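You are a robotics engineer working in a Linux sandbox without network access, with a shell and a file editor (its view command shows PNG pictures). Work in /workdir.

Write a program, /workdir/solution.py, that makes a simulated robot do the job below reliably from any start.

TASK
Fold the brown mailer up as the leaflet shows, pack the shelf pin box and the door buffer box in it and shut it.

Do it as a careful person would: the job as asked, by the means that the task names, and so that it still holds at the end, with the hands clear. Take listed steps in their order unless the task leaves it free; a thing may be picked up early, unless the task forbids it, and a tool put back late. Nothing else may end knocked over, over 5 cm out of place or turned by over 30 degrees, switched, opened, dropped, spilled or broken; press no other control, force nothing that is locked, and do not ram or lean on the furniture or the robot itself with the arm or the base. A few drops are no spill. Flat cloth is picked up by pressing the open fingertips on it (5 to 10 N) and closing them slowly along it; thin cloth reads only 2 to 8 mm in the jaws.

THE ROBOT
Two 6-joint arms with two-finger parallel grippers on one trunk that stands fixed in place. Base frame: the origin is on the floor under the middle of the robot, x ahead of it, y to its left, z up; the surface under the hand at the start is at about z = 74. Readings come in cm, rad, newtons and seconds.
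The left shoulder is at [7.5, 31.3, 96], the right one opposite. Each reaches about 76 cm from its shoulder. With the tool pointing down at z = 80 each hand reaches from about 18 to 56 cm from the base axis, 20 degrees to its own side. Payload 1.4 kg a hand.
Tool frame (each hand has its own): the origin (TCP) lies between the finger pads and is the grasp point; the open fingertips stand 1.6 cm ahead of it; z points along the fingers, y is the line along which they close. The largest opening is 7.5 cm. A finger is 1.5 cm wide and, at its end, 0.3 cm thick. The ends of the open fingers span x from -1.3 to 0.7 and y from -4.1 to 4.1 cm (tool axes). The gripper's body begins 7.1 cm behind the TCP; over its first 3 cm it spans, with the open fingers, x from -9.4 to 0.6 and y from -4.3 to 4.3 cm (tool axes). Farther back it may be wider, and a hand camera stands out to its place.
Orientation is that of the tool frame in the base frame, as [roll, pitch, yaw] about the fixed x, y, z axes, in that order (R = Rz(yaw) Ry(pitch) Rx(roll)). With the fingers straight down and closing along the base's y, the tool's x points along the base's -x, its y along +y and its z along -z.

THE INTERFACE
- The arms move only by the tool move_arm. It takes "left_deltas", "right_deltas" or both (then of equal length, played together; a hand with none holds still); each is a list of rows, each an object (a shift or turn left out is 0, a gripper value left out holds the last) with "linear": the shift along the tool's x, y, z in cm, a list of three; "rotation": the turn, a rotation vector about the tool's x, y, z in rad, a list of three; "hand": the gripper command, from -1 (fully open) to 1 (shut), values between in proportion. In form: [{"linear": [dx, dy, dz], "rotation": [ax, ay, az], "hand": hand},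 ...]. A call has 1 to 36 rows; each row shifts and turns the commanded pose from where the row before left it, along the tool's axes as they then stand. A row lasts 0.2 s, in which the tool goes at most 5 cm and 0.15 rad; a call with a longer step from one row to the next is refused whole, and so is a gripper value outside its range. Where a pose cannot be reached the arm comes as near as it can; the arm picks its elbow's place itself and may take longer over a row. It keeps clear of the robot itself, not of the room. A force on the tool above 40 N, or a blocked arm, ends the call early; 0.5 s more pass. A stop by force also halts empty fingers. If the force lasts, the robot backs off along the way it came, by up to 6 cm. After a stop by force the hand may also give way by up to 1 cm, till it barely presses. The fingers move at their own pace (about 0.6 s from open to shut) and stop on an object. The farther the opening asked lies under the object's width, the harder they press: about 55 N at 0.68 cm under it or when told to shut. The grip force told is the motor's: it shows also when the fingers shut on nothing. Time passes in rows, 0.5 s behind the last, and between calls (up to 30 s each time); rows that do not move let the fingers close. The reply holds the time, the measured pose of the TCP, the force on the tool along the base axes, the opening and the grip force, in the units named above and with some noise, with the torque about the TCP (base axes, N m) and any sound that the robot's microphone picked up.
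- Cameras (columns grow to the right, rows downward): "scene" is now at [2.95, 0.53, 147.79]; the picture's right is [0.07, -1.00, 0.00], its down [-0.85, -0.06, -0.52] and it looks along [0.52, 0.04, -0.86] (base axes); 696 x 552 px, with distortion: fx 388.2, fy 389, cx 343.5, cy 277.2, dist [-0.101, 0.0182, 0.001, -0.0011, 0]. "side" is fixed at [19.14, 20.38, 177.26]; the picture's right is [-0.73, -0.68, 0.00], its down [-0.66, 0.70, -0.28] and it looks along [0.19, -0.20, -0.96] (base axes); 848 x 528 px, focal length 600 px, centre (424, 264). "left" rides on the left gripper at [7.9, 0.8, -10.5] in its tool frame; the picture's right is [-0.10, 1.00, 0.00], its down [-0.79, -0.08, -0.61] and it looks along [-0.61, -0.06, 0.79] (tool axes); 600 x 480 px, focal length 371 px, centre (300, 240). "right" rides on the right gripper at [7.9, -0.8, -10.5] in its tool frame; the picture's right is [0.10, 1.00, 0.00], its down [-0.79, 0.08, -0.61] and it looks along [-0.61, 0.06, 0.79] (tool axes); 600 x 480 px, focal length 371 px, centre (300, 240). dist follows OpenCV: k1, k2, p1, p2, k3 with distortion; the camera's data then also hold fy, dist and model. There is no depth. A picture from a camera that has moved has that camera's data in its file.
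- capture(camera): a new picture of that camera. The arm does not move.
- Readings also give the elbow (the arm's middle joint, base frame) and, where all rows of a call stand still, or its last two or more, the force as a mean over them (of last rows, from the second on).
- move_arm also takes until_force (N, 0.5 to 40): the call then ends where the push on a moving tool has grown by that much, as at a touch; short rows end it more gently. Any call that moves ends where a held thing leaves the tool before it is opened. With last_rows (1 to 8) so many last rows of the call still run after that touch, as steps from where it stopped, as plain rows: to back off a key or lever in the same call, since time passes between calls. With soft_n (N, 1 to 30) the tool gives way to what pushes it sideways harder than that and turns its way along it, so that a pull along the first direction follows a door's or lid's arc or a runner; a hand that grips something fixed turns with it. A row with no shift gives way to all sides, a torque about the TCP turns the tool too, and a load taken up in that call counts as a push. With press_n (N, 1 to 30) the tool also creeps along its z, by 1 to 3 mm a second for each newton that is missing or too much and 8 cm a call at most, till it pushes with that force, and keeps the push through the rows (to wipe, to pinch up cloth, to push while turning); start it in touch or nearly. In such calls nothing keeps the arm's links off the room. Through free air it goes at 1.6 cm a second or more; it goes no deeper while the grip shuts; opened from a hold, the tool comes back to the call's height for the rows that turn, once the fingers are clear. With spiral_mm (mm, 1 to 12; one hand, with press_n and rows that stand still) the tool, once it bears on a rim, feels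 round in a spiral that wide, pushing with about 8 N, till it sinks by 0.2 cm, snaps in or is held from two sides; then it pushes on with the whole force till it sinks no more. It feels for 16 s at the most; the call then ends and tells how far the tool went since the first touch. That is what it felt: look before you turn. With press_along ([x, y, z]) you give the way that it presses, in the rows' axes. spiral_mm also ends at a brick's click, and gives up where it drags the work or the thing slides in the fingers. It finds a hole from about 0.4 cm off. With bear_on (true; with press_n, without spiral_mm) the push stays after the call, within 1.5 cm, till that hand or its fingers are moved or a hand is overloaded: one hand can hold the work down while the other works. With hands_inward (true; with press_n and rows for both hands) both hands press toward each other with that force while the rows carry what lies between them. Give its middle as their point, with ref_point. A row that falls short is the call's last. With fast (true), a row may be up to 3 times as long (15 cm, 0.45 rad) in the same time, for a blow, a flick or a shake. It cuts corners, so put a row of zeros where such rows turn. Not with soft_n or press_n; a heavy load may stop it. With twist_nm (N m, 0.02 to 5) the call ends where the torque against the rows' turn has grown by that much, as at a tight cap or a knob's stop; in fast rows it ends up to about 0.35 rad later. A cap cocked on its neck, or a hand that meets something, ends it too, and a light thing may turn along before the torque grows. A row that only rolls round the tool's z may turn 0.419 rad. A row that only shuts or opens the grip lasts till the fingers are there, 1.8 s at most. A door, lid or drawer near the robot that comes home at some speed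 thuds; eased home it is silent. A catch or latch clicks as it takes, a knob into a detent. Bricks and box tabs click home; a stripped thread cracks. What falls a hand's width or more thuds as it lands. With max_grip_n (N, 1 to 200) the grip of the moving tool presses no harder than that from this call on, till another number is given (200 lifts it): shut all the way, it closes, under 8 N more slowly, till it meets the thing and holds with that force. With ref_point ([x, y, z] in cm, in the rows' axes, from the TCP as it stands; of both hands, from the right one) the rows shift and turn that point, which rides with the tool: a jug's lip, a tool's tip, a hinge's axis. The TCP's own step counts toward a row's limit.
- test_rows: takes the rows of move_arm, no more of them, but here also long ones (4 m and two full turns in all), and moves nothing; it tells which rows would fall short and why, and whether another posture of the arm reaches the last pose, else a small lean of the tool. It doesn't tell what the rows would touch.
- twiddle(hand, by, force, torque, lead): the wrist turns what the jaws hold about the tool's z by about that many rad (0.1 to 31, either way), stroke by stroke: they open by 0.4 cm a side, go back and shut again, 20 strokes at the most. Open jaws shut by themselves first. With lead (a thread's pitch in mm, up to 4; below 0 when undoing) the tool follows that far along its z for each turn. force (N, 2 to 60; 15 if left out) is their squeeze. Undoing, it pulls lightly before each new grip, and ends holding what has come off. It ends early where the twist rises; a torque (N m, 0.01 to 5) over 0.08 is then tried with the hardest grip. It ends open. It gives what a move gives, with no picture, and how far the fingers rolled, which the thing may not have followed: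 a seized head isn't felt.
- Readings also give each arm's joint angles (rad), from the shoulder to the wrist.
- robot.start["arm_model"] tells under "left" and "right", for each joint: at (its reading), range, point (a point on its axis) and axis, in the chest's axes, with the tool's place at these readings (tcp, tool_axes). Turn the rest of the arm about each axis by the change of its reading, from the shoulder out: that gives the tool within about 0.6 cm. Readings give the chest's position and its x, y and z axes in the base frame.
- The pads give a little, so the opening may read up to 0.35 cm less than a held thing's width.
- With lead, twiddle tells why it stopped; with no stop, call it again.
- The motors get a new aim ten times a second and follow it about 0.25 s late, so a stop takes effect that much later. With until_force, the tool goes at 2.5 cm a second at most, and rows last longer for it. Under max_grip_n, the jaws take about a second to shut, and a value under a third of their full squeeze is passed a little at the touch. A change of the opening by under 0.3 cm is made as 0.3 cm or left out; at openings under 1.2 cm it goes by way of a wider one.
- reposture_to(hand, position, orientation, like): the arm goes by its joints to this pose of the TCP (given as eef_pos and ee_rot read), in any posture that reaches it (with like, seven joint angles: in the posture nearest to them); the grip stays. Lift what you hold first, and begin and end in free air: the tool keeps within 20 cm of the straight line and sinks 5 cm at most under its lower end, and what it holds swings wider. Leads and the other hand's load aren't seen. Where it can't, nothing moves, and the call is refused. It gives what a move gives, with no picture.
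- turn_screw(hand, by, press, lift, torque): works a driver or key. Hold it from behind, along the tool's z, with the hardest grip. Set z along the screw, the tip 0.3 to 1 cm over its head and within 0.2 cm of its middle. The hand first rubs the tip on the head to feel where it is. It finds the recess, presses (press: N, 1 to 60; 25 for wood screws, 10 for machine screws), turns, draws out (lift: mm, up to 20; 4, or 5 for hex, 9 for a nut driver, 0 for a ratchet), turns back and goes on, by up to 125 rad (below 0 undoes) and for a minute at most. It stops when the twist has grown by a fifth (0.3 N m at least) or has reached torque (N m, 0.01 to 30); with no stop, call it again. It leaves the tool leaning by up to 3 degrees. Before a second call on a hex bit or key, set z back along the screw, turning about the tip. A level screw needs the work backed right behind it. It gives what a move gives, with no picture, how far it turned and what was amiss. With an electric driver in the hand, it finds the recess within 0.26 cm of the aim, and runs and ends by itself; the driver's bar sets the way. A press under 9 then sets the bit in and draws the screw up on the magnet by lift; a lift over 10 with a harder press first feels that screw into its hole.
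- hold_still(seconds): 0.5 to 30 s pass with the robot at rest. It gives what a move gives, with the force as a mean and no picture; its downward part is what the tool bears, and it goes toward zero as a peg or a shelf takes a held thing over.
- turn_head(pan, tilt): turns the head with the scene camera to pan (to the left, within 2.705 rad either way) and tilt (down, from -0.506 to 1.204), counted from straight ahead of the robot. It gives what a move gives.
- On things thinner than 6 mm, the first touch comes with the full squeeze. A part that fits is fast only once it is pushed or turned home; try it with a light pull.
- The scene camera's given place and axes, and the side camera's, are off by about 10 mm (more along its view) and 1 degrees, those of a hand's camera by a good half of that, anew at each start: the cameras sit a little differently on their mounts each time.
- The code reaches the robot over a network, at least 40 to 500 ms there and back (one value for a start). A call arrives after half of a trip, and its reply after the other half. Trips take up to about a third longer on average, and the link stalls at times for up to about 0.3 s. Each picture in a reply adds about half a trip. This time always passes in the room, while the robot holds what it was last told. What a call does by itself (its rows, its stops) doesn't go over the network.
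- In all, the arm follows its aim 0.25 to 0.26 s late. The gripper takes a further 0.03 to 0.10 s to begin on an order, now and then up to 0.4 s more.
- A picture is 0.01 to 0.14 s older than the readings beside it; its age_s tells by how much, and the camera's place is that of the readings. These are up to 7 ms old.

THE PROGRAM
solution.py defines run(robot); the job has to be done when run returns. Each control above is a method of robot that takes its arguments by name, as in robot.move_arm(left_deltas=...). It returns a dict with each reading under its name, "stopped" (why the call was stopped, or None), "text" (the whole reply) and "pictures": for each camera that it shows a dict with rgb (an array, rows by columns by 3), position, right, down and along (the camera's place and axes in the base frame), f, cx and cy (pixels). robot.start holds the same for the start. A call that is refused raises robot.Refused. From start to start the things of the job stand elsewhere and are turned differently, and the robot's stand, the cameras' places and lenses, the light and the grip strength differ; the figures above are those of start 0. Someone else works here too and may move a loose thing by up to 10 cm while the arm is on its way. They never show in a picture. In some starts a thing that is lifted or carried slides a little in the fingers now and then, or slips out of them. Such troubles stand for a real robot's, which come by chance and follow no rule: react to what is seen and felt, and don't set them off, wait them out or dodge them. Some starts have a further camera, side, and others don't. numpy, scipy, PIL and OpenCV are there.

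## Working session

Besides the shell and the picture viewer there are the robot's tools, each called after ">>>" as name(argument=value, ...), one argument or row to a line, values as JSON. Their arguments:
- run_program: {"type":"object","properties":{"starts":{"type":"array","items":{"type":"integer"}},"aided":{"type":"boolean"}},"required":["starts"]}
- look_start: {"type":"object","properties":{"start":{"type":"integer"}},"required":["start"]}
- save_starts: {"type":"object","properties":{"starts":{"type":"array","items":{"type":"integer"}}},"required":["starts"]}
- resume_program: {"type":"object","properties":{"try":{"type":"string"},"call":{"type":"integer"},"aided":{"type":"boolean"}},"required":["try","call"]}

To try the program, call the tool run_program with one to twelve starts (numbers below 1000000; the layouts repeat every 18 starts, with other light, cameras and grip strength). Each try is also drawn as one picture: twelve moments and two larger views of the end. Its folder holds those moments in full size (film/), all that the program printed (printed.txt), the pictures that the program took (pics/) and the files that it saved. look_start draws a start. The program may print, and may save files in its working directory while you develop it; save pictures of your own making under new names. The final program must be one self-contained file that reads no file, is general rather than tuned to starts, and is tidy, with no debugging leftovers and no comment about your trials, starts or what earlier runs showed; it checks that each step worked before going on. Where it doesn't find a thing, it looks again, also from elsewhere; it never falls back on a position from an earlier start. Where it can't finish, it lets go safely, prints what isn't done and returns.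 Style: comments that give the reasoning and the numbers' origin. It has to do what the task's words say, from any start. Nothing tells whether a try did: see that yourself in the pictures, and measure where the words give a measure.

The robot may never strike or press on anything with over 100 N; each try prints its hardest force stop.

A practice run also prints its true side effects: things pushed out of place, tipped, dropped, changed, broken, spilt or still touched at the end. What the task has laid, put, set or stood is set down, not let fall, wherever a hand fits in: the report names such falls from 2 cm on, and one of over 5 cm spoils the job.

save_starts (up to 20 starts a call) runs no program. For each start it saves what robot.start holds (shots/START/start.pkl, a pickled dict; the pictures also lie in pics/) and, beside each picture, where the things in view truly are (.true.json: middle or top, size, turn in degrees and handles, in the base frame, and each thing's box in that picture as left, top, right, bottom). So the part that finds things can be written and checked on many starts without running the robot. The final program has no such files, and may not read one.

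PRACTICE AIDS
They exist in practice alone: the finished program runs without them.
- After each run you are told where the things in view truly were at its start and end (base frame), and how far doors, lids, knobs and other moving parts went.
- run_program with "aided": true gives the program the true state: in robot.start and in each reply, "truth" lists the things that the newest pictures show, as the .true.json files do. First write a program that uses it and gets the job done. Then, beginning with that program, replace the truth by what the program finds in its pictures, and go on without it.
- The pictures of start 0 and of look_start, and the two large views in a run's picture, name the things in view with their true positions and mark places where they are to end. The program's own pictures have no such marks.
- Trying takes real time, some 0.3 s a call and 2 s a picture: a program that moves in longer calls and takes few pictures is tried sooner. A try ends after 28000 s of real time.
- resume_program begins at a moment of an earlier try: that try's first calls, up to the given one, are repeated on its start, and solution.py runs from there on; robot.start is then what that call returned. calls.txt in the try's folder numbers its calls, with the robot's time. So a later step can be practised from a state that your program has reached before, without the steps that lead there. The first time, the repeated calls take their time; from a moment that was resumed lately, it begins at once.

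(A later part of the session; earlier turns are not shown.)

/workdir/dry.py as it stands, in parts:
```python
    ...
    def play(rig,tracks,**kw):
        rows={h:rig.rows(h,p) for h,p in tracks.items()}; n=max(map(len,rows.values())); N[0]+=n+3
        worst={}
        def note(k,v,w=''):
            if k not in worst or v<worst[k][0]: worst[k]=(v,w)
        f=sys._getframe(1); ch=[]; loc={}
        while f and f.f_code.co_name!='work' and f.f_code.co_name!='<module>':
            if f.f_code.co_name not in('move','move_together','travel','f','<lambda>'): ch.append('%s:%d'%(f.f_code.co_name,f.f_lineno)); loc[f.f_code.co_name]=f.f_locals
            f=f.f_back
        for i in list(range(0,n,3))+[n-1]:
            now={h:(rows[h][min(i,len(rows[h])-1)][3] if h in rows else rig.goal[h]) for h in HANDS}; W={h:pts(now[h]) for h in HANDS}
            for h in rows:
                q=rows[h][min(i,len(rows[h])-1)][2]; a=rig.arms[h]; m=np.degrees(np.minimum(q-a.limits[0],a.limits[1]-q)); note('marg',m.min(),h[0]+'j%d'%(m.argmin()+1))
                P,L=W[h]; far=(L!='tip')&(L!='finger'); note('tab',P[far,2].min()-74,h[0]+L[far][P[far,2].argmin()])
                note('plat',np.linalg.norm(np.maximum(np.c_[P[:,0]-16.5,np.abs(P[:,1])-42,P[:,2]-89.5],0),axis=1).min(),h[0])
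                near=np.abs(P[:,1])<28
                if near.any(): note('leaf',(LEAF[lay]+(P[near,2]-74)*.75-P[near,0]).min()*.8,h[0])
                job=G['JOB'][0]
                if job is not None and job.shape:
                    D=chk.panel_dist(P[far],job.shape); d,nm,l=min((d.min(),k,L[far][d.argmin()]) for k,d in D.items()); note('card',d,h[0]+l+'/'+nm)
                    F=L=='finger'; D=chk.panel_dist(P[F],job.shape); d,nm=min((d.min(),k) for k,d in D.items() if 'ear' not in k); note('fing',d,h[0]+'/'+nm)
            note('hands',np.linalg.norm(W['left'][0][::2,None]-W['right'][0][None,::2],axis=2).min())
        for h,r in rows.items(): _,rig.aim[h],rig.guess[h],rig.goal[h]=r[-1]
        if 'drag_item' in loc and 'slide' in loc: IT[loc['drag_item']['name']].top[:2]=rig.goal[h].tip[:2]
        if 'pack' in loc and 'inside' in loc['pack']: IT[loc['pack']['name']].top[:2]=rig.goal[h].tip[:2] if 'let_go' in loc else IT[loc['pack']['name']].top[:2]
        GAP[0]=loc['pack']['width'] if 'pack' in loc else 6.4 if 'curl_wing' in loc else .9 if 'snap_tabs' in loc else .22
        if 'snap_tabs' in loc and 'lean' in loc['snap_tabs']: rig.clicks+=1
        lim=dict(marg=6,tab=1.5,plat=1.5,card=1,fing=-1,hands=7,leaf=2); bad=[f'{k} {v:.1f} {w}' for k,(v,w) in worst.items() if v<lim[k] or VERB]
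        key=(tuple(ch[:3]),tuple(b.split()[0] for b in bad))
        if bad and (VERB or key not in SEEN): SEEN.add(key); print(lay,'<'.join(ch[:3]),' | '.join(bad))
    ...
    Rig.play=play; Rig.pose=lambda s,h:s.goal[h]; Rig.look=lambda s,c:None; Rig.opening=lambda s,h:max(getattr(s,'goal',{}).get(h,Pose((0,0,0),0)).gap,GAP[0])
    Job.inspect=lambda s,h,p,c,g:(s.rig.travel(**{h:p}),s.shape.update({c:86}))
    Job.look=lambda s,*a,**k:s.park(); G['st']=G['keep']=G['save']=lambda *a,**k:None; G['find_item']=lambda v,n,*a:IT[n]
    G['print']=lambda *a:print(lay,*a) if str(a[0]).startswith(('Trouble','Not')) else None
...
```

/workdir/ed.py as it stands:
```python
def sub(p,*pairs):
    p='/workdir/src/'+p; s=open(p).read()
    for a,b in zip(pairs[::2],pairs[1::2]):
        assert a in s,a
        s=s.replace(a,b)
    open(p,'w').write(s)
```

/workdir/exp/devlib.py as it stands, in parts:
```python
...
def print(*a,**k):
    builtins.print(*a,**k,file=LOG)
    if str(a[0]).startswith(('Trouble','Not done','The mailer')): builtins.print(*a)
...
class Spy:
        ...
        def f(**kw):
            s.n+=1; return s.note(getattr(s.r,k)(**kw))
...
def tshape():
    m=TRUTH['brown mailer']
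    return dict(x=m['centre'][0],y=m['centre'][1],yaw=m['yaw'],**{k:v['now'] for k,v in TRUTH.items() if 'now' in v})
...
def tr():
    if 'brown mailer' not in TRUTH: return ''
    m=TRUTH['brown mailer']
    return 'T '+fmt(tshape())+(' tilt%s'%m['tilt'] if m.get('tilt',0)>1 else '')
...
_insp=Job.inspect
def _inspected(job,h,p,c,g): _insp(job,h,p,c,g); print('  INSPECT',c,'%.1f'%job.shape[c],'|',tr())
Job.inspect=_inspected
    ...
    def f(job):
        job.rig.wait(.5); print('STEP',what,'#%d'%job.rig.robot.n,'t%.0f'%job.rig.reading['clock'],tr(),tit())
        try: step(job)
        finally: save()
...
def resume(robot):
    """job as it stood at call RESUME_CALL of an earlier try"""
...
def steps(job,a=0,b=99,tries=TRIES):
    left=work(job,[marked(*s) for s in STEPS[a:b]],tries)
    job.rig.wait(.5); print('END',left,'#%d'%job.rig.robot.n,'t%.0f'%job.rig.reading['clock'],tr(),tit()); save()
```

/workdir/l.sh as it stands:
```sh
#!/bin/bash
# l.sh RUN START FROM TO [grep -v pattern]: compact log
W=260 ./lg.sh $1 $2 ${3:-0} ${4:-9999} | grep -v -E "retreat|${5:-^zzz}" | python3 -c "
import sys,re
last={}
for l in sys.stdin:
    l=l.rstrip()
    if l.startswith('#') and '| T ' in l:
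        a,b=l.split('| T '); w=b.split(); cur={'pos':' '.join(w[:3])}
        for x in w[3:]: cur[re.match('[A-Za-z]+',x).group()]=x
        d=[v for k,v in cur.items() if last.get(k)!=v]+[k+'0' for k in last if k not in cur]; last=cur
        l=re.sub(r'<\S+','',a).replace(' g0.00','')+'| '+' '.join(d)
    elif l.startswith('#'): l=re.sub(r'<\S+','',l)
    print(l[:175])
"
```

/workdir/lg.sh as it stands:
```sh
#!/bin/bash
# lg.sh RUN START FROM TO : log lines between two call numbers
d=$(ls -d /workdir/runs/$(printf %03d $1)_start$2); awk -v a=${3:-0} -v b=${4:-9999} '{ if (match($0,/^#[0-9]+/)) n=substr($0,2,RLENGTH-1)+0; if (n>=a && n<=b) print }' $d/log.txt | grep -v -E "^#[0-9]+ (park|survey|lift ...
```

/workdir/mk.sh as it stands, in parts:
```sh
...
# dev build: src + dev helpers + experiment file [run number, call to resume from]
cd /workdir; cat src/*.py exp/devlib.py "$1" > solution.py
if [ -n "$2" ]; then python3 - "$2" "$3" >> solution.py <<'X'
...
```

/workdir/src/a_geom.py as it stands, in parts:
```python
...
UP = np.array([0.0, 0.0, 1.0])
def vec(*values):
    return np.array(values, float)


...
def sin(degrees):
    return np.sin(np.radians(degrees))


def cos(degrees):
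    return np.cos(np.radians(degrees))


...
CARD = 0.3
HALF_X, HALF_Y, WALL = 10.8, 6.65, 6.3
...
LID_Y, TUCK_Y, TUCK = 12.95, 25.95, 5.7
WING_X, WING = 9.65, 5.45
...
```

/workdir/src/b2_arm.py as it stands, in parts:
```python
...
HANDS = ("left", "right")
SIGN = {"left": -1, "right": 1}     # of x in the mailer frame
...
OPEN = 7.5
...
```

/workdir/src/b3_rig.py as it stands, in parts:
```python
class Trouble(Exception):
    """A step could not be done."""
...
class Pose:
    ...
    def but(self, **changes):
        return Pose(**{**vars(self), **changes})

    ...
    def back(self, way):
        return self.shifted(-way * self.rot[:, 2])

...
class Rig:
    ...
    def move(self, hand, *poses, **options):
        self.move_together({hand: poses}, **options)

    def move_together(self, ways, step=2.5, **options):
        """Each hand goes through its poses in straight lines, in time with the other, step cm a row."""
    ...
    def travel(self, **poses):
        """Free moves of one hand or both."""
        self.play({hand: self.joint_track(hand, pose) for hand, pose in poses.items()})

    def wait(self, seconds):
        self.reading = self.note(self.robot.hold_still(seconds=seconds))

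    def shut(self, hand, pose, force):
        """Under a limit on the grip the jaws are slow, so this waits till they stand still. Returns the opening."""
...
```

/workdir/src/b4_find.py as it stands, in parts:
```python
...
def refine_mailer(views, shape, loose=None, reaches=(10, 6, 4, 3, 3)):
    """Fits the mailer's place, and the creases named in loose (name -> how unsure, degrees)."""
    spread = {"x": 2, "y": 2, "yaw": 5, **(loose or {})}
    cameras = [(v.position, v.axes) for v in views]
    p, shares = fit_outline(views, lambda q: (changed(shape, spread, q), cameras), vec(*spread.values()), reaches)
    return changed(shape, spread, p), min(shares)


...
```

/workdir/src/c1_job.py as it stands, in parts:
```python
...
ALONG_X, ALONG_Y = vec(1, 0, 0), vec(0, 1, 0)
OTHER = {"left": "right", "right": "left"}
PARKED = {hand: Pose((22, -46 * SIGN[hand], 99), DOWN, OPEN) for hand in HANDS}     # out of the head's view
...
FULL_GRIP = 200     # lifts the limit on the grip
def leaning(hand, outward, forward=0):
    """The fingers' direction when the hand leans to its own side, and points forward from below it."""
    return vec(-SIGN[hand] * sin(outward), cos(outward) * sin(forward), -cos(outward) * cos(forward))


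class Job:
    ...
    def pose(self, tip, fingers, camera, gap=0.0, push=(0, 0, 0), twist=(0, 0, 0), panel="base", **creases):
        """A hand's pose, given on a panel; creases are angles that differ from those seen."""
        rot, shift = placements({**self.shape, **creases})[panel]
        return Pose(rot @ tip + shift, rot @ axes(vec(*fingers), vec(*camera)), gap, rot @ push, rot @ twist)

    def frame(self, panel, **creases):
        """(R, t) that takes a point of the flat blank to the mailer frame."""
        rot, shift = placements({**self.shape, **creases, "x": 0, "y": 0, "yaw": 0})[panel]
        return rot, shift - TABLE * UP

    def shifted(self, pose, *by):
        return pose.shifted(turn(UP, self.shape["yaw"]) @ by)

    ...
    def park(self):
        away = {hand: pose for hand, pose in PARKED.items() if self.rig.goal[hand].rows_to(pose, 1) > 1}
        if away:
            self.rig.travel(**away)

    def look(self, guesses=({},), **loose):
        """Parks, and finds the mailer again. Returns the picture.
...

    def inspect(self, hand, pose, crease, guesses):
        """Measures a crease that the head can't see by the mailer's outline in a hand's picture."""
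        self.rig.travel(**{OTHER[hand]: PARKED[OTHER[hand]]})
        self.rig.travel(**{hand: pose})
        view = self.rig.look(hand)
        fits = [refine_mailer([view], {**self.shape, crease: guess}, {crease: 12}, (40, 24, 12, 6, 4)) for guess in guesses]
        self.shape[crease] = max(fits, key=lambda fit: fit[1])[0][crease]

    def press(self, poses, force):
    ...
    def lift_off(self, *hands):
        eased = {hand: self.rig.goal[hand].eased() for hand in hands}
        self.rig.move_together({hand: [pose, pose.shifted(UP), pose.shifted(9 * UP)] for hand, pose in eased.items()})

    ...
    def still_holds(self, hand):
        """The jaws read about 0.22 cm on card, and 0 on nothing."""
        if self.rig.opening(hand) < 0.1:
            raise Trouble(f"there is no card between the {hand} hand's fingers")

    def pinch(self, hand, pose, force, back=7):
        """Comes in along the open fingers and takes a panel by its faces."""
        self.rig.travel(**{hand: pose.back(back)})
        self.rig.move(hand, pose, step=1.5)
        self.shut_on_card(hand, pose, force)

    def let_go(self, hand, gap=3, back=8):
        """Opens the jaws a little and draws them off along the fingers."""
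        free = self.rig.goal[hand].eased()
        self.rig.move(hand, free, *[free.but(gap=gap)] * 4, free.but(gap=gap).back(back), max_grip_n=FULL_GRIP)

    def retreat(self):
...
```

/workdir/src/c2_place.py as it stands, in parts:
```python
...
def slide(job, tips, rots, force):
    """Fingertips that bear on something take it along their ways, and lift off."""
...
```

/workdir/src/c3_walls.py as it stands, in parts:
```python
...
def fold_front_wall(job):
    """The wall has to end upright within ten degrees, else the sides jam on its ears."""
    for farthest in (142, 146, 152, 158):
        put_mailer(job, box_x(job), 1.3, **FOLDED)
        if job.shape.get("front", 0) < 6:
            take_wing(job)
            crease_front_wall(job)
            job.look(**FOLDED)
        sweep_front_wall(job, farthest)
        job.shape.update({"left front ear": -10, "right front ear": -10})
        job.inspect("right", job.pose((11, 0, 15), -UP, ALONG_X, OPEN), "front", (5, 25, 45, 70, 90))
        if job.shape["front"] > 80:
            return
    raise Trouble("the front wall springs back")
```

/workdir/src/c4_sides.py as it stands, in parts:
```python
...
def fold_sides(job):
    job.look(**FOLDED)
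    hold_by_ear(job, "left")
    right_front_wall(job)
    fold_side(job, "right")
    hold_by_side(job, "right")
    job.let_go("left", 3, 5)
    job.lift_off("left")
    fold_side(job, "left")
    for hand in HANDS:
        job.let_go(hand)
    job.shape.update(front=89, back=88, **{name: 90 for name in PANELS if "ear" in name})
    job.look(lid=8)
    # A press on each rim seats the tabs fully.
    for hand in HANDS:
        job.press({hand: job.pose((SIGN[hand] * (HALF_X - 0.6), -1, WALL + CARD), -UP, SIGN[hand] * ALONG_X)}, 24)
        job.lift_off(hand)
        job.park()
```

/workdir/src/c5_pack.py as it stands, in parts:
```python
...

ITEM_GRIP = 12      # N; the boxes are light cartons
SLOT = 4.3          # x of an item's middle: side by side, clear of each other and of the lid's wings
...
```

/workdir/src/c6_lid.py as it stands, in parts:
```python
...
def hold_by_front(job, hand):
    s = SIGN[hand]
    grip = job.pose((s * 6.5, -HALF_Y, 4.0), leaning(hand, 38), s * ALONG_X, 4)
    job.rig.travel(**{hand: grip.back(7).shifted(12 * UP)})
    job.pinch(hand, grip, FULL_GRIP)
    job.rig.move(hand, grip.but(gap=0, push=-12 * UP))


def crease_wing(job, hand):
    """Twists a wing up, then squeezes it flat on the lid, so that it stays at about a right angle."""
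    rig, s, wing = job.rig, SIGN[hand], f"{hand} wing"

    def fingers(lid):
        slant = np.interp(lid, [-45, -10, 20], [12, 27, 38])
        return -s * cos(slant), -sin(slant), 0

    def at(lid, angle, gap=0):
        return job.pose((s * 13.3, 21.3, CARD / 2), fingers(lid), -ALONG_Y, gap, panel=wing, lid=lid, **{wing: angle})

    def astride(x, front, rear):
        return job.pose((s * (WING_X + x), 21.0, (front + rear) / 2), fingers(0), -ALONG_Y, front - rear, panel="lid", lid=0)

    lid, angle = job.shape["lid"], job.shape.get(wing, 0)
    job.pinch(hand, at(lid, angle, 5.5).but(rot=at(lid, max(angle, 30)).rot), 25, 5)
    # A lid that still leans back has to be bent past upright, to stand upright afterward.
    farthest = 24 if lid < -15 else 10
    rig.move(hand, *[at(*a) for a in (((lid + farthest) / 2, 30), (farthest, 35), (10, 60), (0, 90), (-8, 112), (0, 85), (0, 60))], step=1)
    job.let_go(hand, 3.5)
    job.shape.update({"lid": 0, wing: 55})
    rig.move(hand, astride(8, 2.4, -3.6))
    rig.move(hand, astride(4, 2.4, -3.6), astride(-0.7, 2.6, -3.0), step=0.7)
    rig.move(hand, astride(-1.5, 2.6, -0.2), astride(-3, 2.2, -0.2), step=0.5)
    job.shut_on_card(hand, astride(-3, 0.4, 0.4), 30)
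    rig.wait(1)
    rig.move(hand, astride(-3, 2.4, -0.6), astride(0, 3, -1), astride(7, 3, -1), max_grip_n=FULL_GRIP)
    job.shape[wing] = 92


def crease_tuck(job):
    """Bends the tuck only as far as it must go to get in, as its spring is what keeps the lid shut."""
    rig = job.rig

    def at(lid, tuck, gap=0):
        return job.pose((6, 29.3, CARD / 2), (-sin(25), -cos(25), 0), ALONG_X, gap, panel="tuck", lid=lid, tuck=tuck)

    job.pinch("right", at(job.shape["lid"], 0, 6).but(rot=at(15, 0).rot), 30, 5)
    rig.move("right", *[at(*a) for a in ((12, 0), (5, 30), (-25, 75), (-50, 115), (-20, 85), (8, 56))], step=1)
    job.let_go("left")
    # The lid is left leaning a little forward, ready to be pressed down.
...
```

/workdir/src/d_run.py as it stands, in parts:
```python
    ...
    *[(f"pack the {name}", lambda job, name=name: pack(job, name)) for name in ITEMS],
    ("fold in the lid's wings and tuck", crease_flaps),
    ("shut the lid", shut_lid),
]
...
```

```bash
cd /workdir; ls runs/060_start4; grep -il "spare" -r runs/*/*.txt shots/*/pics/*.json start0 2>/dev/null | head; grep -h -i "spare" -r runs/*/*.txt | cut -c1-250 | head; for s in 4 6 13 1; do echo == $s; ./lg.sh 60 $s | grep -E "STEP|INSPECT|Trouble|TEXT|END" | cut -c1-150; done
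```

```text
calls.txt
film
film.png
log.txt
looks.pkl
pics
printed.txt
solution.py
state.pkl
== 4
STEP find the blank #1 t1 T 30.3 -1.3 -91 s[39.8, 30.0, 74.9]-76 d[21.1, -36.4, 74.9]23
STEP move the two small boxes out of the way #27 t59 T 30.3 -1.3 -91 s[39.8, 30.0, 74.9]-76 d[21.1, -36.4, 74.9]23
STEP fold up the back wall #52 t113 T 30.3 -1.3 -91 s[37.9, 40.5, 74.9]-73 d[35.2, -41.1, 74.9]10
STEP fold up the front wall #89 t248 T 42.9 -0.7 -98 f12 b70 l-39 W0,18 s[37.9, 40.5, 74.9]-73 d[35.2, -41.1, 74.9]10
  INSPECT front 85.8 | T 42.6 -0.5 -91 f86 b68 l-40 E-10,-1,-10,-1 W0,18
STEP fold in the ears #115 t346 T 42.6 -0.5 -91 f86 b68 l-40 E-10,-1,-10,-1 W0,18 s[37.9, 40.5, 74.9]-73 d[35.2, -41.1, 74.9]10
STEP fold the sides over and click them home #152 t492 T 42.6 -0.5 -91 f77 b58 l-40 E89,86,89,84 W0,18 s[37.9, 40.5, 74.9]-73 d[35.2, -41.1, 74.9]10
   TEXT 176 heard: click, click
   TEXT 194 heard: click, click
STEP pack the shelf pin box #212 t675 T 41.8 -0.4 -92 f89 b89 l-40 E90,90,90,90 L90,91,88 R90,90,90 W0,18 s[37.9, 40.5, 74.9]-73 d[35.2, -41.1, 74.9]1
STEP pack the door buffer box #229 t707 T 41.8 -0.4 -92 f89 b89 l-40 E90,90,90,90 L90,91,88 R90,90,90 W0,18 s[41.9, 3.9, 75.2]-92 d[35.2, -41.1, 74.9]
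   TEXT 243 heard: crack
STEP fold in the lid's wings and tuck #246 t740 T 41.8 -0.4 -92 f89 b89 l-40 E90,90,90,90 L90,91,88 R90,90,90 W0,18 s[41.9, 3.9, 75.2]-92 d[41.6, -5.0
STEP shut the lid #295 t894 T 42.0 0.1 -91 f89 b91 l3 t55 E90,90,90,90 L90,91,88 R90,90,90 W100,100 s[41.8, 4.4, 75.2]-91 d[41.8, -4.5, 75.2]89
END [] #317 t986 T 41.8 0.0 -87 f89 b91 l91 t89 E90,90,90,90 L90,91,88 R90,90,90 W100,100 s[41.5, 4.4, 75.2]-88 d[41.9, -4.6, 75.2]92
== 6
STEP find the blank #1 t1 T 43.3 -4.9 108 s[27.4, 28.9, 74.9]1 d[62.9, -28.6, 74.9]-90
STEP move the two small boxes out of the way #27 t51 T 43.3 -4.9 108 s[27.4, 28.9, 74.9]1 d[62.9, -28.6, 74.9]-90
STEP fold up the back wall #63 t133 T 43.3 -4.9 108 s[37.9, 39.4, 74.9]24 d[35.8, -41.1, 74.9]-87
STEP fold up the front wall #151 t384 T 42.8 0.1 -100 f12 b69 l-38 W0,18 s[37.9, 39.4, 74.9]24 d[35.8, -41.1, 74.9]-87
  INSPECT front 86.3 | T 42.0 -0.5 -92 f86 b68 l-38 E-10,-1,-10,-1 W0,18
STEP fold in the ears #177 t476 T 42.0 -0.5 -92 f86 b68 l-38 E-10,-1,-10,-1 W0,18 s[37.9, 39.4, 74.9]24 d[35.8, -41.1, 74.9]-87
STEP fold the sides over and click them home #214 t611 T 42.0 -0.5 -92 f74 b56 l-39 E87,85,87,83 W0,18 s[37.9, 39.4, 74.9]24 d[35.8, -41.1, 74.9]-87
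   TEXT 236 heard: click, click
   TEXT 256 heard: click, click
STEP pack the shelf pin box #274 t779 T 41.8 -0.6 -92 f89 b89 l-39 E90,90,90,90 L90,92,88 R90,90,89 W0,18 s[37.9, 39.4, 74.9]24 d[35.8, -41.1, 74.9]-8
STEP pack the door buffer box #291 t808 T 41.8 -0.6 -92 f89 b89 l-39 E90,90,90,90 L90,92,88 R90,90,89 W0,18 s[42.2, 3.4, 75.2]-91 d[35.8, -41.1, 74.9]
   TEXT 306 heard: crack
STEP fold in the lid's wings and tuck #309 t843 T 41.8 -0.6 -92 f89 b89 l-39 E90,90,90,90 L90,92,88 R90,90,89 W0,18 s[42.2, 3.4, 75.2]-91 d[41.3, -5.1
Trouble while trying to fold in the lid's wings and tuck: there is no card between the left hand's fingers
STEP fold in the lid's wings and tuck #333 t908 T 41.8 -1.0 -95 f90 b91 l3 E90,90,90,90 L90,92,88 R90,90,89 W56,18 s[42.4, 2.9, 75.2]-94 d[41.0, -5.5,
Trouble while trying to fold in the lid's wings and tuck: there is no card between the left hand's fingers
END ["fold in the lid's wings and tuck", 'shut the lid'] #356 t970 T 41.6 -1.2 -97 f90 b91 l3 E90,90,90,90 L90,92,88 R90,91,89 W58,18 s[42.4, 2.7, 75.
== 13
STEP find the blank #1 t1 T 24.9 1.6 -78 s[59.4, 39.4, 74.9]70 d[47.2, -44.2, 74.9]169
STEP move the two small boxes out of the way #27 t55 T 24.9 1.6 -78 s[59.4, 39.4, 74.9]70 d[47.2, -44.2, 74.9]169
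STEP fold up the back wall #42 t84 T 24.9 1.6 -78 s[35.8, 40.9, 74.9]66 d[47.2, -44.2, 74.9]169
STEP fold up the front wall #88 t236 T 42.3 1.8 -92 f14 b71 l-42 W0,19 s[35.8, 40.9, 74.9]66 d[47.2, -44.2, 74.9]169
  INSPECT front 86.4 | T 42.3 1.7 -92 f86 b71 l-42 E-9,-1,-9,-1 W0,19
STEP fold in the ears #106 t316 T 42.3 1.7 -92 f86 b71 l-42 E-9,-1,-9,-1 W0,19 s[35.8, 40.9, 74.9]66 d[47.2, -44.2, 74.9]169
STEP fold the sides over and click them home #143 t461 T 42.3 1.7 -92 f76 b62 l-42 E89,85,89,83 W0,19 s[35.8, 40.9, 74.9]66 d[47.2, -44.2, 74.9]169
   TEXT 165 heard: click, click
   TEXT 187 heard: click, click
STEP pack the shelf pin box #203 t642 T 41.9 1.7 -92 f89 b89 l-42 E90,90,90,90 L90,89,90 R90,90,89 W0,19 s[35.8, 40.9, 74.9]66 d[47.2, -44.2, 74.9]169
STEP pack the door buffer box #220 t680 T 41.9 1.7 -92 f89 b89 l-42 E90,90,90,90 L90,89,90 R90,90,89 W0,19 s[41.8, 6.1, 75.2]-92 d[47.2, -44.2, 74.9]1
   TEXT 234 heard: crack
STEP fold in the lid's wings and tuck #237 t712 T 41.9 1.7 -92 f89 b89 l-42 E90,90,90,90 L90,89,90 R90,90,89 W0,19 s[41.8, 6.1, 75.2]-92 d[41.2, -2.6,
STEP shut the lid #286 t865 T 41.2 2.3 -90 f90 b91 t54 E90,90,90,90 L90,89,90 R90,90,89 W100,100 s[40.9, 6.6, 75.2]-90 d[40.6, -2.2, 75.2]-90
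END [] #308 t956 T 40.9 2.1 -88 f90 b91 l92 t88 E90,90,90,90 L90,89,90 R90,90,89 W100,100 s[40.4, 6.4, 75.2]-88 d[40.5, -2.4, 75.2]-88
== 1
STEP find the blank #1 t1 T 28.6 3.6 -65 s[39.4, 36.8, 74.9]-160 d[43.1, -24.3, 74.9]171
STEP move the two small boxes out of the way #27 t52 T 28.6 3.6 -65 s[39.4, 36.8, 74.9]-160 d[43.1, -24.3, 74.9]171
STEP fold up the back wall #50 t89 T 28.6 3.6 -65 s[35.0, 40.7, 74.9]-158 d[37.3, -40.1, 74.9]166
STEP fold up the front wall #103 t250 T 42.5 2.0 -93 f14 b71 l-42 W0,19 s[35.0, 40.7, 74.9]-158 d[37.3, -40.1, 74.9]166
  INSPECT front 87.2 | T 42.5 1.9 -92 f86 b71 l-42 E-11,-1,-11,-1 W0,19
STEP fold in the ears #121 t327 T 42.5 1.9 -92 f86 b71 l-42 E-11,-1,-11,-1 W0,19 s[35.0, 40.7, 74.9]-158 d[37.3, -40.1, 74.9]166
STEP fold the sides over and click them home #158 t466 T 42.5 1.9 -92 f75 b60 l-42 E90,86,88,84 W0,19 s[35.0, 40.7, 74.9]-158 d[37.3, -40.1, 74.9]166
   TEXT 182 heard: click, click
   TEXT 202 heard: click, click
STEP pack the shelf pin box #218 t638 T 41.6 2.2 -93 f89 b89 l-42 E90,90,90,90 L90,94,86 R90,90,90 W0,19 s[35.0, 40.7, 74.9]-158 d[37.3, -40.1, 74.9]1
STEP pack the door buffer box #235 t669 T 41.6 2.2 -93 f89 b89 l-42 E90,90,90,90 L90,94,86 R90,90,90 W0,19 s[41.4, 6.2, 75.2]88 d[37.3, -40.1, 74.9]16
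   TEXT 249 heard: crack
STEP fold in the lid's wings and tuck #252 t699 T 41.6 2.2 -93 f89 b89 l-42 E90,90,90,90 L90,94,86 R90,90,90 W0,19 s[41.4, 6.2, 75.2]88 d[41.1, -2.2, 
STEP shut the lid #301 t844 T 41.0 2.7 -91 f89 b91 l2 t54 E90,90,90,90 L90,94,86 R90,90,90 W100,100 s[40.7, 6.7, 75.2]90 d[40.7, -1.8, 75.2]-90
END [] #323 t932 T 41.3 2.6 -87 f91 b91 l54 t41 E90,90,90,90 L90,94,86 R90,90,90 W99,100 s[40.8, 6.7, 75.2]93 d[41.2, -2.0, 75.2]-87
```

```bash
cd /workdir && ./l.sh 60 6 309 334 "park|lift_off" | cut -c1-170; echo; ./l.sh 60 4 246 270 "park|lift_off" | cut -c1-170; echo;  ./l.sh 60 1 301 334 "park|lift_off" | cut -c1-170;  ./l.sh 60 13 294 334 "park|lift_off" | cut -c1-170; ./l.sh 60 4 303 334 "park|lift_off" | cut -c1-170
```

```text
#309 wait 0.5 | 41.8 -0.6 -92 f89 b89 l-39 E90,90,90,90 L90,92,88 R90,90,89 W0,18
STEP fold in the lid's wings and tuck #309 t843 T 41.8 -0.6 -92 f89 b89 l-39 E90,90,90,90 L90,92,88 R90,90,89 W0,18 s[42.2, 3.4, 75.2]-91 d[41.3, -5.1, 75.2]88
  LOOK 41.6 -0.1 269 f89 b88 l-30 E90,90,90,90 L90,80,100 R90,80,100 W0,18 | T 41.8 -0.6 -92 f89 b89 l-39 E90,90,90,90 L90,92,88 R90,90,89 W0,18
#311 hold_by_front r 10.8,-7.1,21.6 e0.0,-0.4,0.1 F1,-2,-1 g3.96 | 
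#312 pinch r 11.0,-6.8,9.8 e0.2,-0.1,0.3 F0,-0,2 g3.96 | 
#313 pinch r 6.6,-7.1,4.0 e0.1,-0.4,-0.0 F2,-4,1 g3.96 | 
#314 shut r 6.6,-7.1,4.0 e0.1,-0.4,-0.0 F1,-1,-0 g0.25 | 41.6 -0.6 -93 f90
#315 hold_by_front r 6.5,-6.8,4.1 e0.0,-0.2,0.1 F2,-0,11 g0.25 | 41.6 -0.6 -92
#316 pinch l -17.4,10.0,16.0 e-0.0,-0.2,-0.1 F2,-5,0 g5.50 | 
#317 pinch l -13.2,11.3,13.5 e0.1,-0.0,0.0 F1,-2,1 g5.50 | 
#318 shut l -12.8,10.7,13.9 e0.5,-0.6,0.4 F0,-5,-0 g0.24 | 41.7 -0.7 -93 b90 l-37 W29,18
#321 crease_wing l -11.4,4.2,14.7 e0.1,0.2,-0.2 F-0,-3,-1 g0.24 | 41.9 -0.8 -94 W62,18 l0
#322 let_go l -14.9,-1.4,18.9 e0.0,0.4,-0.2 F2,4,-0 g3.51 | b89 W56,18
#323 crease_wing l -17.6,8.0,14.3 e0.0,0.1,-0.2 F2,-6,-1 g5.98 | 
#324 crease_wing l -9.8,8.1,13.7 e-0.9,0.6,-0.8 F-5,2,1 g5.67 | l13
#325 crease_wing l -7.1,6.8,13.9 e-0.5,0.5,-0.6 F-1,-2,-0 g2.35 | 42.0 -1.1 -95 l15
#326 shut l -6.7,7.2,14.3 e-0.0,0.3,-0.2 F-0,-5,0 | l6
Trouble while trying to fold in the lid's wings and tuck: there is no card between the left hand's fingers
#333 wait 0.5 | 41.8 -1.0 -95 b91 l3
STEP fold in the lid's wings and tuck #333 t908 T 41.8 -1.0 -95 f90 b91 l3 E90,90,90,90 L90,92,88 R90,90,89 W56,18 s[42.4, 2.9, 75.2]-94 d[41.0, -5.5, 75.2]85
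  LOOK 41.6 -0.5 266 f89 b88 l7 E90,90,90,90 L90,80,100 R90,80,100 W55,18 | T 41.8 -1.0 -95 f90 b91 l3 E90,90,90,90 L90,92,88 R90,90,89 W56,18

#246 wait 0.5 | 41.8 -0.4 -92 f89 b89 l-40 E90,90,90,90 L90,91,88 R90,90,90 W0,18
STEP fold in the lid's wings and tuck #246 t740 T 41.8 -0.4 -92 f89 b89 l-40 E90,90,90,90 L90,91,88 R90,90,90 W0,18 s[41.9, 3.9, 75.2]-92 d[41.6, -5.0, 75.2]87
  LOOK 40.7 -0.3 -92 f89 b88 l-35 E90,90,90,90 L90,80,100 R90,80,100 W0,18 | T 41.8 -0.4 -92 f89 b89 l-40 E90,90,90,90 L90,91,88 R90,90,90 W0,18
#248 hold_by_front r 11.1,-6.8,21.4 e0.3,-0.2,-0.1 F-1,2,2 g3.98 | 
#249 pinch r 11.0,-6.7,9.6 e0.2,-0.0,0.0 F1,0,2 g3.98 | 
#250 pinch r 6.7,-6.9,4.0 e0.2,-0.3,0.0 F2,-4,1 g3.98 | 
#251 shut r 6.7,-6.8,4.0 e0.2,-0.2,0.0 F0,-0,-1 g0.27 | 41.9 -0.4 -92 f90
#252 hold_by_front r 6.6,-6.7,4.0 e0.1,-0.1,0.0 F-0,1,15 g0.27 | 
#253 pinch l -17.5,10.3,15.5 e-0.0,-0.5,-0.2 F1,-5,-0 g5.45 | 
#254 pinch l -13.3,11.6,13.3 e0.0,-0.2,0.2 F-0,-4,1 g5.45 | 
#255 shut l -12.7,10.9,13.8 e0.6,-1.0,0.6 F-3,4,2 g0.25 | 41.9 -0.5 -92 b90 W28,18
#258 crease_wing l -11.6,3.4,14.1 e-0.1,-0.6,-0.8 F0,-3,-0 g0.24 | 42.2 -0.6 -94 l2 W61,18
#259 let_go l -14.9,-1.9,19.0 e0.1,-0.0,-0.2 F1,4,-0 g3.54 | W56,18
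#260 crease_wing l -17.7,7.6,14.2 e-0.1,-0.3,-0.3 F2,-5,-0 g6.03 | 
#261 crease_wing l -9.3,7.1,13.9 e-0.4,-0.4,-0.6 F-3,4,0 g5.74 | l-3 W98,18
#262 crease_wing l -7.2,6.3,14.0 e-0.6,-0.0,-0.6 F-3,-4,0 g2.31 | 42.3 -0.6 -94 W141,18 l0
#263 shut l -7.1,7.1,13.9 e-0.5,0.2,-0.6 F-5,-4,0 g0.57 | 42.2 -0.6 -94 W172,18
#264 wait 0.5 | 
#265 wait 1 | 
#266 crease_wing l -16.6,6.3,14.2 e0.1,-0.0,-0.3 F2,-5,0 g3.99 | W100,18
#267 crease_flaps l -45.7,-19.9,24.6 e0.1,0.2,-0.4 F1,-3,-2 g7.49 | l-2
#268 hold_by_front l -10.7,-7.0,21.1 e0.1,-0.3,-0.4 F0,1,2 g3.99 | 
#269 pinch l -10.9,-6.9,9.2 e-0.0,-0.3,-0.4 F0,0,2 g3.99 | 
#270 pinch l -6.6,-6.9,3.8 e-0.1,-0.2,-0.2 F-1,-2,3 g3.99 | 

#301 wait 0.5 | 41.0 2.7 -91 f89 b91 l2 t54 E90,90,90,90 L90,94,86 R90,90,90 W100,100
STEP shut the lid #301 t844 T 41.0 2.7 -91 f89 b91 l2 t54 E90,90,90,90 L90,94,86 R90,90,90 W100,100 s[40.7, 6.7, 75.2]90 d[40.7, -1.8, 75.2]-90
  LOOK 41.3 2.1 -92 f89 b88 l7 t56 E90,90,90,90 L90,80,100 R90,80,100 W92,92 | T 41.0 2.7 -91 f89 b91 l2 t54 E90,90,90,90 L90,94,86 R90,90,90 W100,100
#304 lower_lid r 0.2,5.4,24.0 e0.2,0.2,-0.6 F-7,6,3 g3.44 | 
#305 lower_lid r -0.0,5.5,20.7 e-0.0,0.3,0.1 F-3,3,5 g3.44 | l4 t80
#307 lower_lid r -0.4,-5.7,7.9 e-0.4,0.6,0.3 F1,-2,3 g3.44 | l84 t54 W99,100
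#308 wait 20 | 
#309 lower_lid r -0.0,-3.1,17.9 e-0.0,0.1,-0.3 F1,-2,-2 g3.44 | l53
  LOOK 41.3 2.1 -92 f89 b88 l50 t56 E90,90,90,90 L90,80,100 R90,80,100 W92,92 | T 41.0 2.7 -91 f89 b91 l53 t54 E90,90,90,90 L90,94,86 R90,90,90 W99,100
#312 tuck_in r 0.2,-1.3,19.6 e0.2,0.6,0.0 F4,-5,-2 g5.88 | 
#313 tuck_in r -0.0,-4.4,11.8 e-0.0,0.0,-0.2 F-1,3,2 g5.88 | l62
#314 tuck_in l -3.0,7.7,14.3 e0.0,-0.7,-0.2 F-1,-10,-1 | 
#315 tuck_in l 0.0,7.2,4.3 e0.0,0.1,-0.2 F0,1,0 | 41.0 2.6 -91
#317 tuck_in r 0.8,-4.3,8.5 e0.8,-0.1,-0.3 F5,-6,2 g3.72 l 0.1,7.4,4.7 e0.1,0.2,0.2 F-0,-2,2 | 41.5 2.4 -86 f91 l76 t88
#318 tuck_in r -0.1,-4.9,10.1 e-0.1,0.5,0.1 F3,-2,0 g5.56 l -0.1,8.1,4.5 e-0.1,-0.1,0.0 F-2,-9,0 | 41.4 2.6 -87 l71 t54
#319 tuck_in r -0.2,-5.4,7.3 e-0.2,0.5,0.1 F1,-1,12 g5.56 | l87 t41
  LOOK 41.5 2.0 -88 f89 b88 l90 t90 E90,90,90,90 L90,80,100 R90,80,100 W92,92 | T 41.3 2.6 -87 f91 b91 l54 t41 E90,90,90,90 L90,94,86 R90,90,90 W99,100
#323 wait 0.5 | 41.3 2.6 -87 l54
END [] #323 t932 T 41.3 2.6 -87 f91 b91 l54 t41 E90,90,90,90 L90,94,86 R90,90,90 W99,100 s[40.8, 6.7, 75.2]93 d[41.2, -2.0, 75.2]-87
#294 lower_lid r 0.1,-3.5,17.9 e0.1,-0.3,-0.3 F0,-1,-2 g3.39 | 41.2 2.3 -90 f90 b91 l52 t54 E90,90,90,90 L90,89,90 R90,90,89 W100,100
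  LOOK 41.4 1.9 -91 f89 b88 l50 t56 E90,90,90,90 L90,80,100 R90,80,100 W92,92 | T 41.2 2.3 -90 f90 b91 l52 t54 E90,90,90,90 L90,89,90 R90,90,89 W100,100
#297 tuck_in r 0.6,-2.2,19.7 e0.6,-0.3,0.1 F3,-5,-1 g5.86 | 
#298 tuck_in r 0.3,-4.7,11.9 e0.3,-0.4,-0.0 F-2,4,0 g5.86 | l60
#299 tuck_in l -3.4,8.5,15.2 e-0.4,0.2,0.7 F-1,-8,-1 | 
#300 tuck_in l -0.3,7.3,4.7 e-0.3,0.1,0.2 F2,9,-1 | 41.2 2.2 -90
#302 tuck_in r 0.5,-4.5,8.9 e0.5,-0.3,0.1 F2,-5,4 g3.58 l -0.2,7.2,5.1 e-0.2,0.1,0.6 F-3,-4,-1 | 41.3 2.2 -89 f91 b90 l72 t102
#303 tuck_in r 0.3,-5.7,10.0 e0.3,-0.3,0.0 F2,-4,0 g5.58 l -0.2,8.2,5.4 e-0.2,0.1,0.9 F-1,-6,0 | 40.9 2.2 -88 f90 t101
#304 tuck_in r 0.8,-6.4,6.5 e0.8,-0.5,-0.6 F3,-2,3 g5.58 | 40.9 2.1 -88 b91 l92 t88
  LOOK 41.1 1.7 -88 f89 b88 l90 t90 E90,90,90,90 L90,80,100 R90,80,100 W92,92 | T 40.9 2.1 -88 f90 b91 l92 t88 E90,90,90,90 L90,89,90 R90,90,89 W100,100
#308 wait 0.5 | 
END [] #308 t956 T 40.9 2.1 -88 f90 b91 l92 t88 E90,90,90,90 L90,89,90 R90,90,89 W100,100 s[40.4, 6.4, 75.2]-88 d[40.5, -2.4, 75.2]-88
#303 lower_lid r 0.2,-3.4,18.0 e0.2,-0.2,-0.2 F0,-0,-3 g3.44 | 42.0 0.1 -91 f89 b91 l52 t54 E90,90,90,90 L90,91,88 R90,90,90 W100,100
  LOOK 40.8 0.3 -90 f89 b88 l50 t56 E90,90,90,90 L90,80,100 R90,80,100 W92,92 | T 42.0 0.1 -91 f89 b91 l52 t54 E90,90,90,90 L90,91,88 R90,90,90 W100,100
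#306 tuck_in r 0.6,-2.1,19.7 e0.6,-0.2,0.1 F3,-6,-2 g5.84 | 
#307 tuck_in r 0.2,-4.9,11.9 e0.2,-0.5,-0.1 F-3,6,1 g5.84 | l60
#308 tuck_in l -3.2,7.8,14.3 e-0.2,-0.6,-0.2 F0,-2,-0 | l59
#309 tuck_in l 0.0,7.1,4.1 e0.0,-0.1,-0.4 F2,8,-2 | 41.9 0.1 -91 t55
#311 tuck_in r 0.7,-4.3,9.1 e0.7,-0.1,0.3 F3,-6,2 g3.71 l 0.2,7.2,4.4 e0.2,0.0,-0.1 F0,8,1 | 42.2 0.0 -88 f91 l71 t104
#312 tuck_in r 0.2,-5.5,10.4 e0.2,-0.0,0.4 F3,-3,0 g5.40 l 0.0,8.1,4.5 e0.0,-0.1,-0.0 F-2,-7,1 | 41.8 0.0 -87 f90 l72 t102
#313 tuck_in r 0.8,-6.4,6.6 e0.8,-0.5,-0.5 F3,-3,2 g5.71 | f89 l91 t89
  LOOK 40.6 0.2 -87 f89 b88 l90 t90 E90,90,90,90 L90,80,100 R90,80,100 W92,92 | T 41.8 0.0 -87 f89 b91 l91 t89 E90,90,90,90 L90,91,88 R90,90,90 W100,100
#317 wait 0.5 | 
END [] #317 t986 T 41.8 0.0 -87 f89 b91 l91 t89 E90,90,90,90 L90,91,88 R90,90,90 W100,100 s[41.5, 4.4, 75.2]-88 d[41.9, -4.6, 75.2]92
```

```bash
cd /workdir && python3 - <<'E'
from ed import sub
sub('c1_job.py',
'''    def inspect(self, hand, pose, crease, guesses):
        """Measures a crease that the head can't see by the mailer's outline in a hand's picture."""
        self.rig.travel(**{OTHER[hand]: PARKED[OTHER[hand]]})
        self.rig.travel(**{hand: pose})
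        view = self.rig.look(hand)
        fits = [refine_mailer([view], {**self.shape, crease: guess}, {crease: 12}, (40, 24, 12, 6, 4)) for guess in guesses]
        self.shape[crease] = max(fits, key=lambda fit: fit[1])[0][crease]
''','''    def inspect(self, hand, x, z, guesses):
        """Measures creases that the head can't see by the mailer's outline in the picture of a hand beside it."""
        self.rig.travel(**{OTHER[hand]: PARKED[OTHER[hand]]})
        self.rig.travel(**{hand: self.pose((SIGN[hand] * x, 0, z), -UP, SIGN[hand] * ALONG_X, OPEN)})
        view, loose = self.rig.look(hand), dict.fromkeys(guesses[0], 12)
        fits = [refine_mailer([view], {**self.shape, **guess}, loose, (40, 24, 12, 6, 4)) for guess in guesses]
        shape, _ = max(fits, key=lambda fit: fit[1])
        self.shape.update({crease: shape[crease] for crease in loose})
''',
'''        self.rig.move(hand, free, *[free.but(gap=gap)] * 4, free.but(gap=gap).back(back), max_grip_n=FULL_GRIP)
''','''        self.rig.move(hand, free, *[free.but(gap=gap)] * 4)
        self.rig.move(hand, free.but(gap=gap).back(back), max_grip_n=FULL_GRIP)
''')
sub('c3_walls.py','''job.inspect("right", job.pose((11, 0, 15), -UP, ALONG_X, OPEN), "front", (5, 25, 45, 70, 90))''','''job.inspect("right", 11, 15, [{"front": angle} for angle in (5, 25, 45, 70, 90)])''')
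sub('c5_pack.py','ITEM_GRIP = 12 ','ITEM_GRIP = 10 ')
s=open('src/c6_lid.py').read()
head=s[:s.index('def crease_wing')]
open('src/c6_lid.py','w').write(head+'''def crease_wing(job, hand):
    """Twists a wing up, then squeezes it flat on the lid, so that it stays at about a right angle."""
    rig, s, wing = job.rig, SIGN[hand], f"{hand} wing"

    def fingers(lid):
        slant = np.interp(lid, [-45, -10, 20], [12, 27, 38])
        return -s * cos(slant), -sin(slant), 0

    def at(lid, angle, gap=0):
        return job.pose((s * 13.3, 21.3, CARD / 2), fingers(lid), -ALONG_Y, gap, panel=wing, lid=lid, **{wing: angle})

    def astride(x, front, rear):
        return job.pose((s * (WING_X + x), 21.0, (front + rear) / 2), fingers(0), -ALONG_Y, front - rear, panel="lid", lid=0)

    job.look([{}, {"lid": 0, wing: 55}], lid=8)
    hold_by_front(job, OTHER[hand])
    lid, angle = job.shape["lid"], job.shape.get(wing, 0)
    job.pinch(hand, at(lid, angle, 5.5).but(rot=at(lid, max(angle, 30)).rot), 25, 5)
    # A lid that still leans back has to be bent past upright, to stand upright afterward.
    farthest = 24 if lid < -15 else 10
    rig.move(hand, *[at(*a) for a in (((lid + farthest) / 2, 30), (farthest, 35), (10, 60), (0, 90), (-8, 118), (0, 88), (0, 62))], step=1)
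    job.let_go(hand, 3.5)
    job.shape.update({"lid": 0, wing: 58})
    # The front finger meets the wing well out from its crease; nearer in, it would drag the lid forward and slide off.
    rig.move(hand, astride(8, 3.2, -3.6))
    rig.move(hand, astride(4, 3.2, -3.6), astride(-0.7, 3.4, -3.0), step=0.7)
    rig.move(hand, astride(-1.5, 3.0, -0.2), astride(-3, 2.2, -0.2), step=0.5)
    if rig.shut(hand, astride(-3, 0.4, 0.4), 30) < 1.4 * CARD:
        raise Trouble(f"the {wing} is not folded flat between the fingers")
    rig.wait(1)
    rig.move(hand, astride(-3, 2.4, -0.6), astride(0, 3, -1), astride(7, 3, -1), max_grip_n=FULL_GRIP)
    job.shape[wing] = 98
    job.let_go(OTHER[hand])


def crease_tuck(job):
    """Bends the tuck only as far as it must go to get in, as its spring is what keeps the lid shut."""
    rig = job.rig

    def at(lid, tuck, gap=0):
        return job.pose((6, 29.3, CARD / 2), (-sin(25), -cos(25), 0), ALONG_X, gap, panel="tuck", lid=lid, tuck=tuck)

    job.look([{"tuck": tuck} for tuck in (0, 30, 55)], lid=8)
    hold_by_front(job, "left")
    lid, tuck = job.shape["lid"], job.shape["tuck"]
    job.pinch("right", at(lid, tuck, 6).but(rot=at(max(lid, 15 - tuck), tuck).rot), 30, 5)
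    rig.move("right", *[at(*a) for a in ((12, tuck), (5, max(tuck, 30)), (-25, 75), (-50, 115), (-20, 85), (8, 56))], step=1)
    job.still_holds("right")
    job.let_go("left")
    # The lid is left upright, ready to be pressed down.
    rig.move("right", at(25, 45), at(5, 56), step=1)
    job.let_go("right", 3.5, 5)
    job.shape.update(lid=2, tuck=55)


def lower_lid(job):
    """Bears down on the corner between lid and tuck. Pushed from behind, the light box would slide."""
    rig, half = job.rig, 1.7

    def at(lid):
        rot, shift = job.frame("lid", lid=lid)
        corner = rot @ vec(0, TUCK_Y, 0) + shift
        # One finger rests on the tuck at first, the other on the lid later on.
        forward = np.interp(lid, [0, 50], [18, 0])
        slope = min(64 + lid - 90 - forward, 90 - lid + forward)
        return job.pose(corner - half * np.tan(np.radians(slope)) * UP, leaning("right", 20, forward), ALONG_X, 2 * half)

    first = max(job.shape["lid"], 5)
    rig.travel(right=at(first).shifted(4 * UP))
    rig.move("right", at(first), step=0.6)
    rig.move("right", *[at(lid) for lid in (10, 20, 30, 40, 50, 60, 70, 78, 85) if lid > first], step=0.5)
    rig.wait(20)
    rig.move("right", *[at(lid) for lid in (78, 70, 60, 50)], at(50).shifted(4 * UP), step=0.7)
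    job.shape["lid"] = 52


def tuck_in(job, bend=120):
    """One hand backs the box. Of the other, one finger bears on the lid and one bends the tuck inside the front wall.

    The tuck's edge comes down to the wall's top at a lid angle of 64 degrees, and clears it if bent by 103."""
    rig = job.rig

    def at(lid, tuck, depth, push=0):
        rot, shift = job.frame("lid", lid=lid)
        # The leaning finger meets the sloping lid with a corner, 0.6 cm below its middle.
        rear = rot @ vec(0, TUCK_Y - 3, 0) + shift + 0.6 * UP
        rot, shift = job.frame("tuck", lid=lid, tuck=tuck)
        front = rot @ vec(0, TUCK_Y + depth, 0) + shift
        _, span, rise = rear - front
        forward = max(np.degrees(np.arctan2(rise, span)), 0)
        middle = (front + rear) / 2 + UP * max(-rise, 0) / 2
        return job.pose(middle, leaning("right", 28, forward), ALONG_X, np.hypot(span, rise), vec(0, push, -push / 3))

    stop = job.pose((0.5, HALF_Y + 0.5, 4.5), leaning("left", 45, -12), -ALONG_X)
    rig.travel(right=at(40, 57, 3.5).shifted(3 * UP))
    rig.move("right", at(40, 57, 3.5), at(54, 62, 3.7), step=0.6)
    rig.travel(left=job.shifted(stop, -3, 1.2, 10))
    rig.move("left", job.shifted(stop, 0, 1.2, 0), stop, step=1.2)
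    way = [at(*a) for a in ((54, 80, 3.8, 2.5), (54, 100, 3.8, 4.5), (55, bend, 3.8, 7), (66, bend - 2, 3.4, 6.5), (74, 106, 2.6, 3.5))]
    for part in (way[:3],way[3:4],way[4:]):
      rig.move_together({"right": part, "left": [stop.but(push=-pose.push * [1, 1, 0]) for pose in part]}, step=0.4)
    rig.move_together({"right": [at(75, 70, 2.6), at(76, 20, 2.6)], "left": [stop, job.shifted(stop, 0, 1, 0)]}, step=0.7)
    job.lift_off(*HANDS)
    job.shape.update(lid=72, tuck=102)


def inspect_lid(job):
    job.look()
    job.inspect("right", 17, 20, [{"lid": lid, "tuck": tuck} for lid, tuck in ((0, 55), (25, 55), (52, 55), (72, 102), (90, 90))])
    return job.shape["lid"]


def shut_lid(job):
    """A lid whose tuck is outside springs back to about 52 degrees; with the tuck inside it stays where it was put."""
    if job.shape["lid"] < 40:
        job.look(lid=8)
        lower_lid(job)
    if inspect_lid(job) < 40:
        raise Trouble("the lid stands up again")
    if job.shape["lid"] < 64:
        tuck_in(job)
        if inspect_lid(job) < 64:
            raise Trouble("the tuck didn't get inside the front wall")
    tip = job.pose((0, -4.5, WALL + 2 * CARD), leaning("right", 20), ALONG_X)
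    job.rig.travel(right=tip.shifted(8 * UP))
    job.rig.move("right", tip, tip.but(push=-8 * UP), step=0.4)
    job.lift_off("right")
    job.shape.update(lid=90, tuck=90)
    job.rig.wait(5)
    if inspect_lid(job) < 86:
        raise Trouble("the lid doesn't stay down")
    job.park()
''')
sub('d_run.py','''    ("fold in the lid's wings and tuck", crease_flaps),
''','''    *[(f"fold in the lid's {hand} wing", lambda job, hand=hand: crease_wing(job, hand)) for hand in HANDS],
    ("fold in the lid's tuck", crease_tuck),
''')
sub('c4_sides.py','job.shape.update(front=89, back=88, **','job.shape.update(front=90, back=90, **')
s=open('exp/devlib.py').read()
s=s.replace("def _inspected(job,h,p,c,g): _insp(job,h,p,c,g); print('  INSPECT',c,'%.1f'%job.shape[c],'|',tr())","def _inspected(job,h,x,z,g): _insp(job,h,x,z,g); print('  INSPECT',' '.join('%s %.1f(%.1f)'%(c,job.shape[c],tshape().get(c,0)) for c in g[0]))")
open('exp/devlib.py','w').write(s)
s=open('dry.py').read()
s=s.replace("Job.inspect=lambda s,h,p,c,g:(s.rig.travel(**{h:p}),s.shape.update({c:86}))","Job.inspect=lambda s,h,x,z,g:(s.rig.travel(**{h:s.pose((G['SIGN'][h]*x,0,z),(0,0,-1),(G['SIGN'][h],0,0),7.5)}),s.shape.update({c:86 for c in g[0] if c not in('lid','tuck')}))")
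s=s.replace(".9 if 'snap_tabs' in loc else",".9 if 'snap_tabs' in loc else .55 if 'crease_wing' in loc else")
s=s.replace("Job.look=lambda s,*a,**k:s.park();","Job.look=lambda s,g=({},),**k:(s.park(),s.shape.update(g[0]));")
open('dry.py','w').write(s)
E
./mk.sh exp/all.py && python3 dry.py 4 | grep -E "crease_wing|crease_tuck|lid|tuck|dry|Troub|Not" | cut -c1-200
cat > exp/k.py <<'E'
def run(robot):
    job=resume(robot); job.shape.update(front=90,back=90); tuck_in.__defaults__=(135,)
    steps(job,11,99,1)
E
S=1 ./mk.sh exp/k.py 60 301
```

```text
4 slide:876<drag_item:988<put_aside:1001 marg 3.7 rj6
4 fold_back_wall:1138 card 0.8 lbody/lid
4 crease_wing:1470 hands 5.4 
4 crease_tuck:1496 card 0.0 rbody/tuck | hands 5.7 
4 lower_lid:1520<shut_lid:1566 card 0.1 rbody/tuck
4 lower_lid:1522<shut_lid:1566 card 0.2 rbody/tuck
4 tuck_in:1546<shut_lid:1570 hands 6.2 
4 tuck_in:1547<shut_lid:1570 hands 6.1 
4 tuck_in:1550<shut_lid:1570 hands 6.1 
4 dry ok, about 743 s/workdir/runs/060_start1
```

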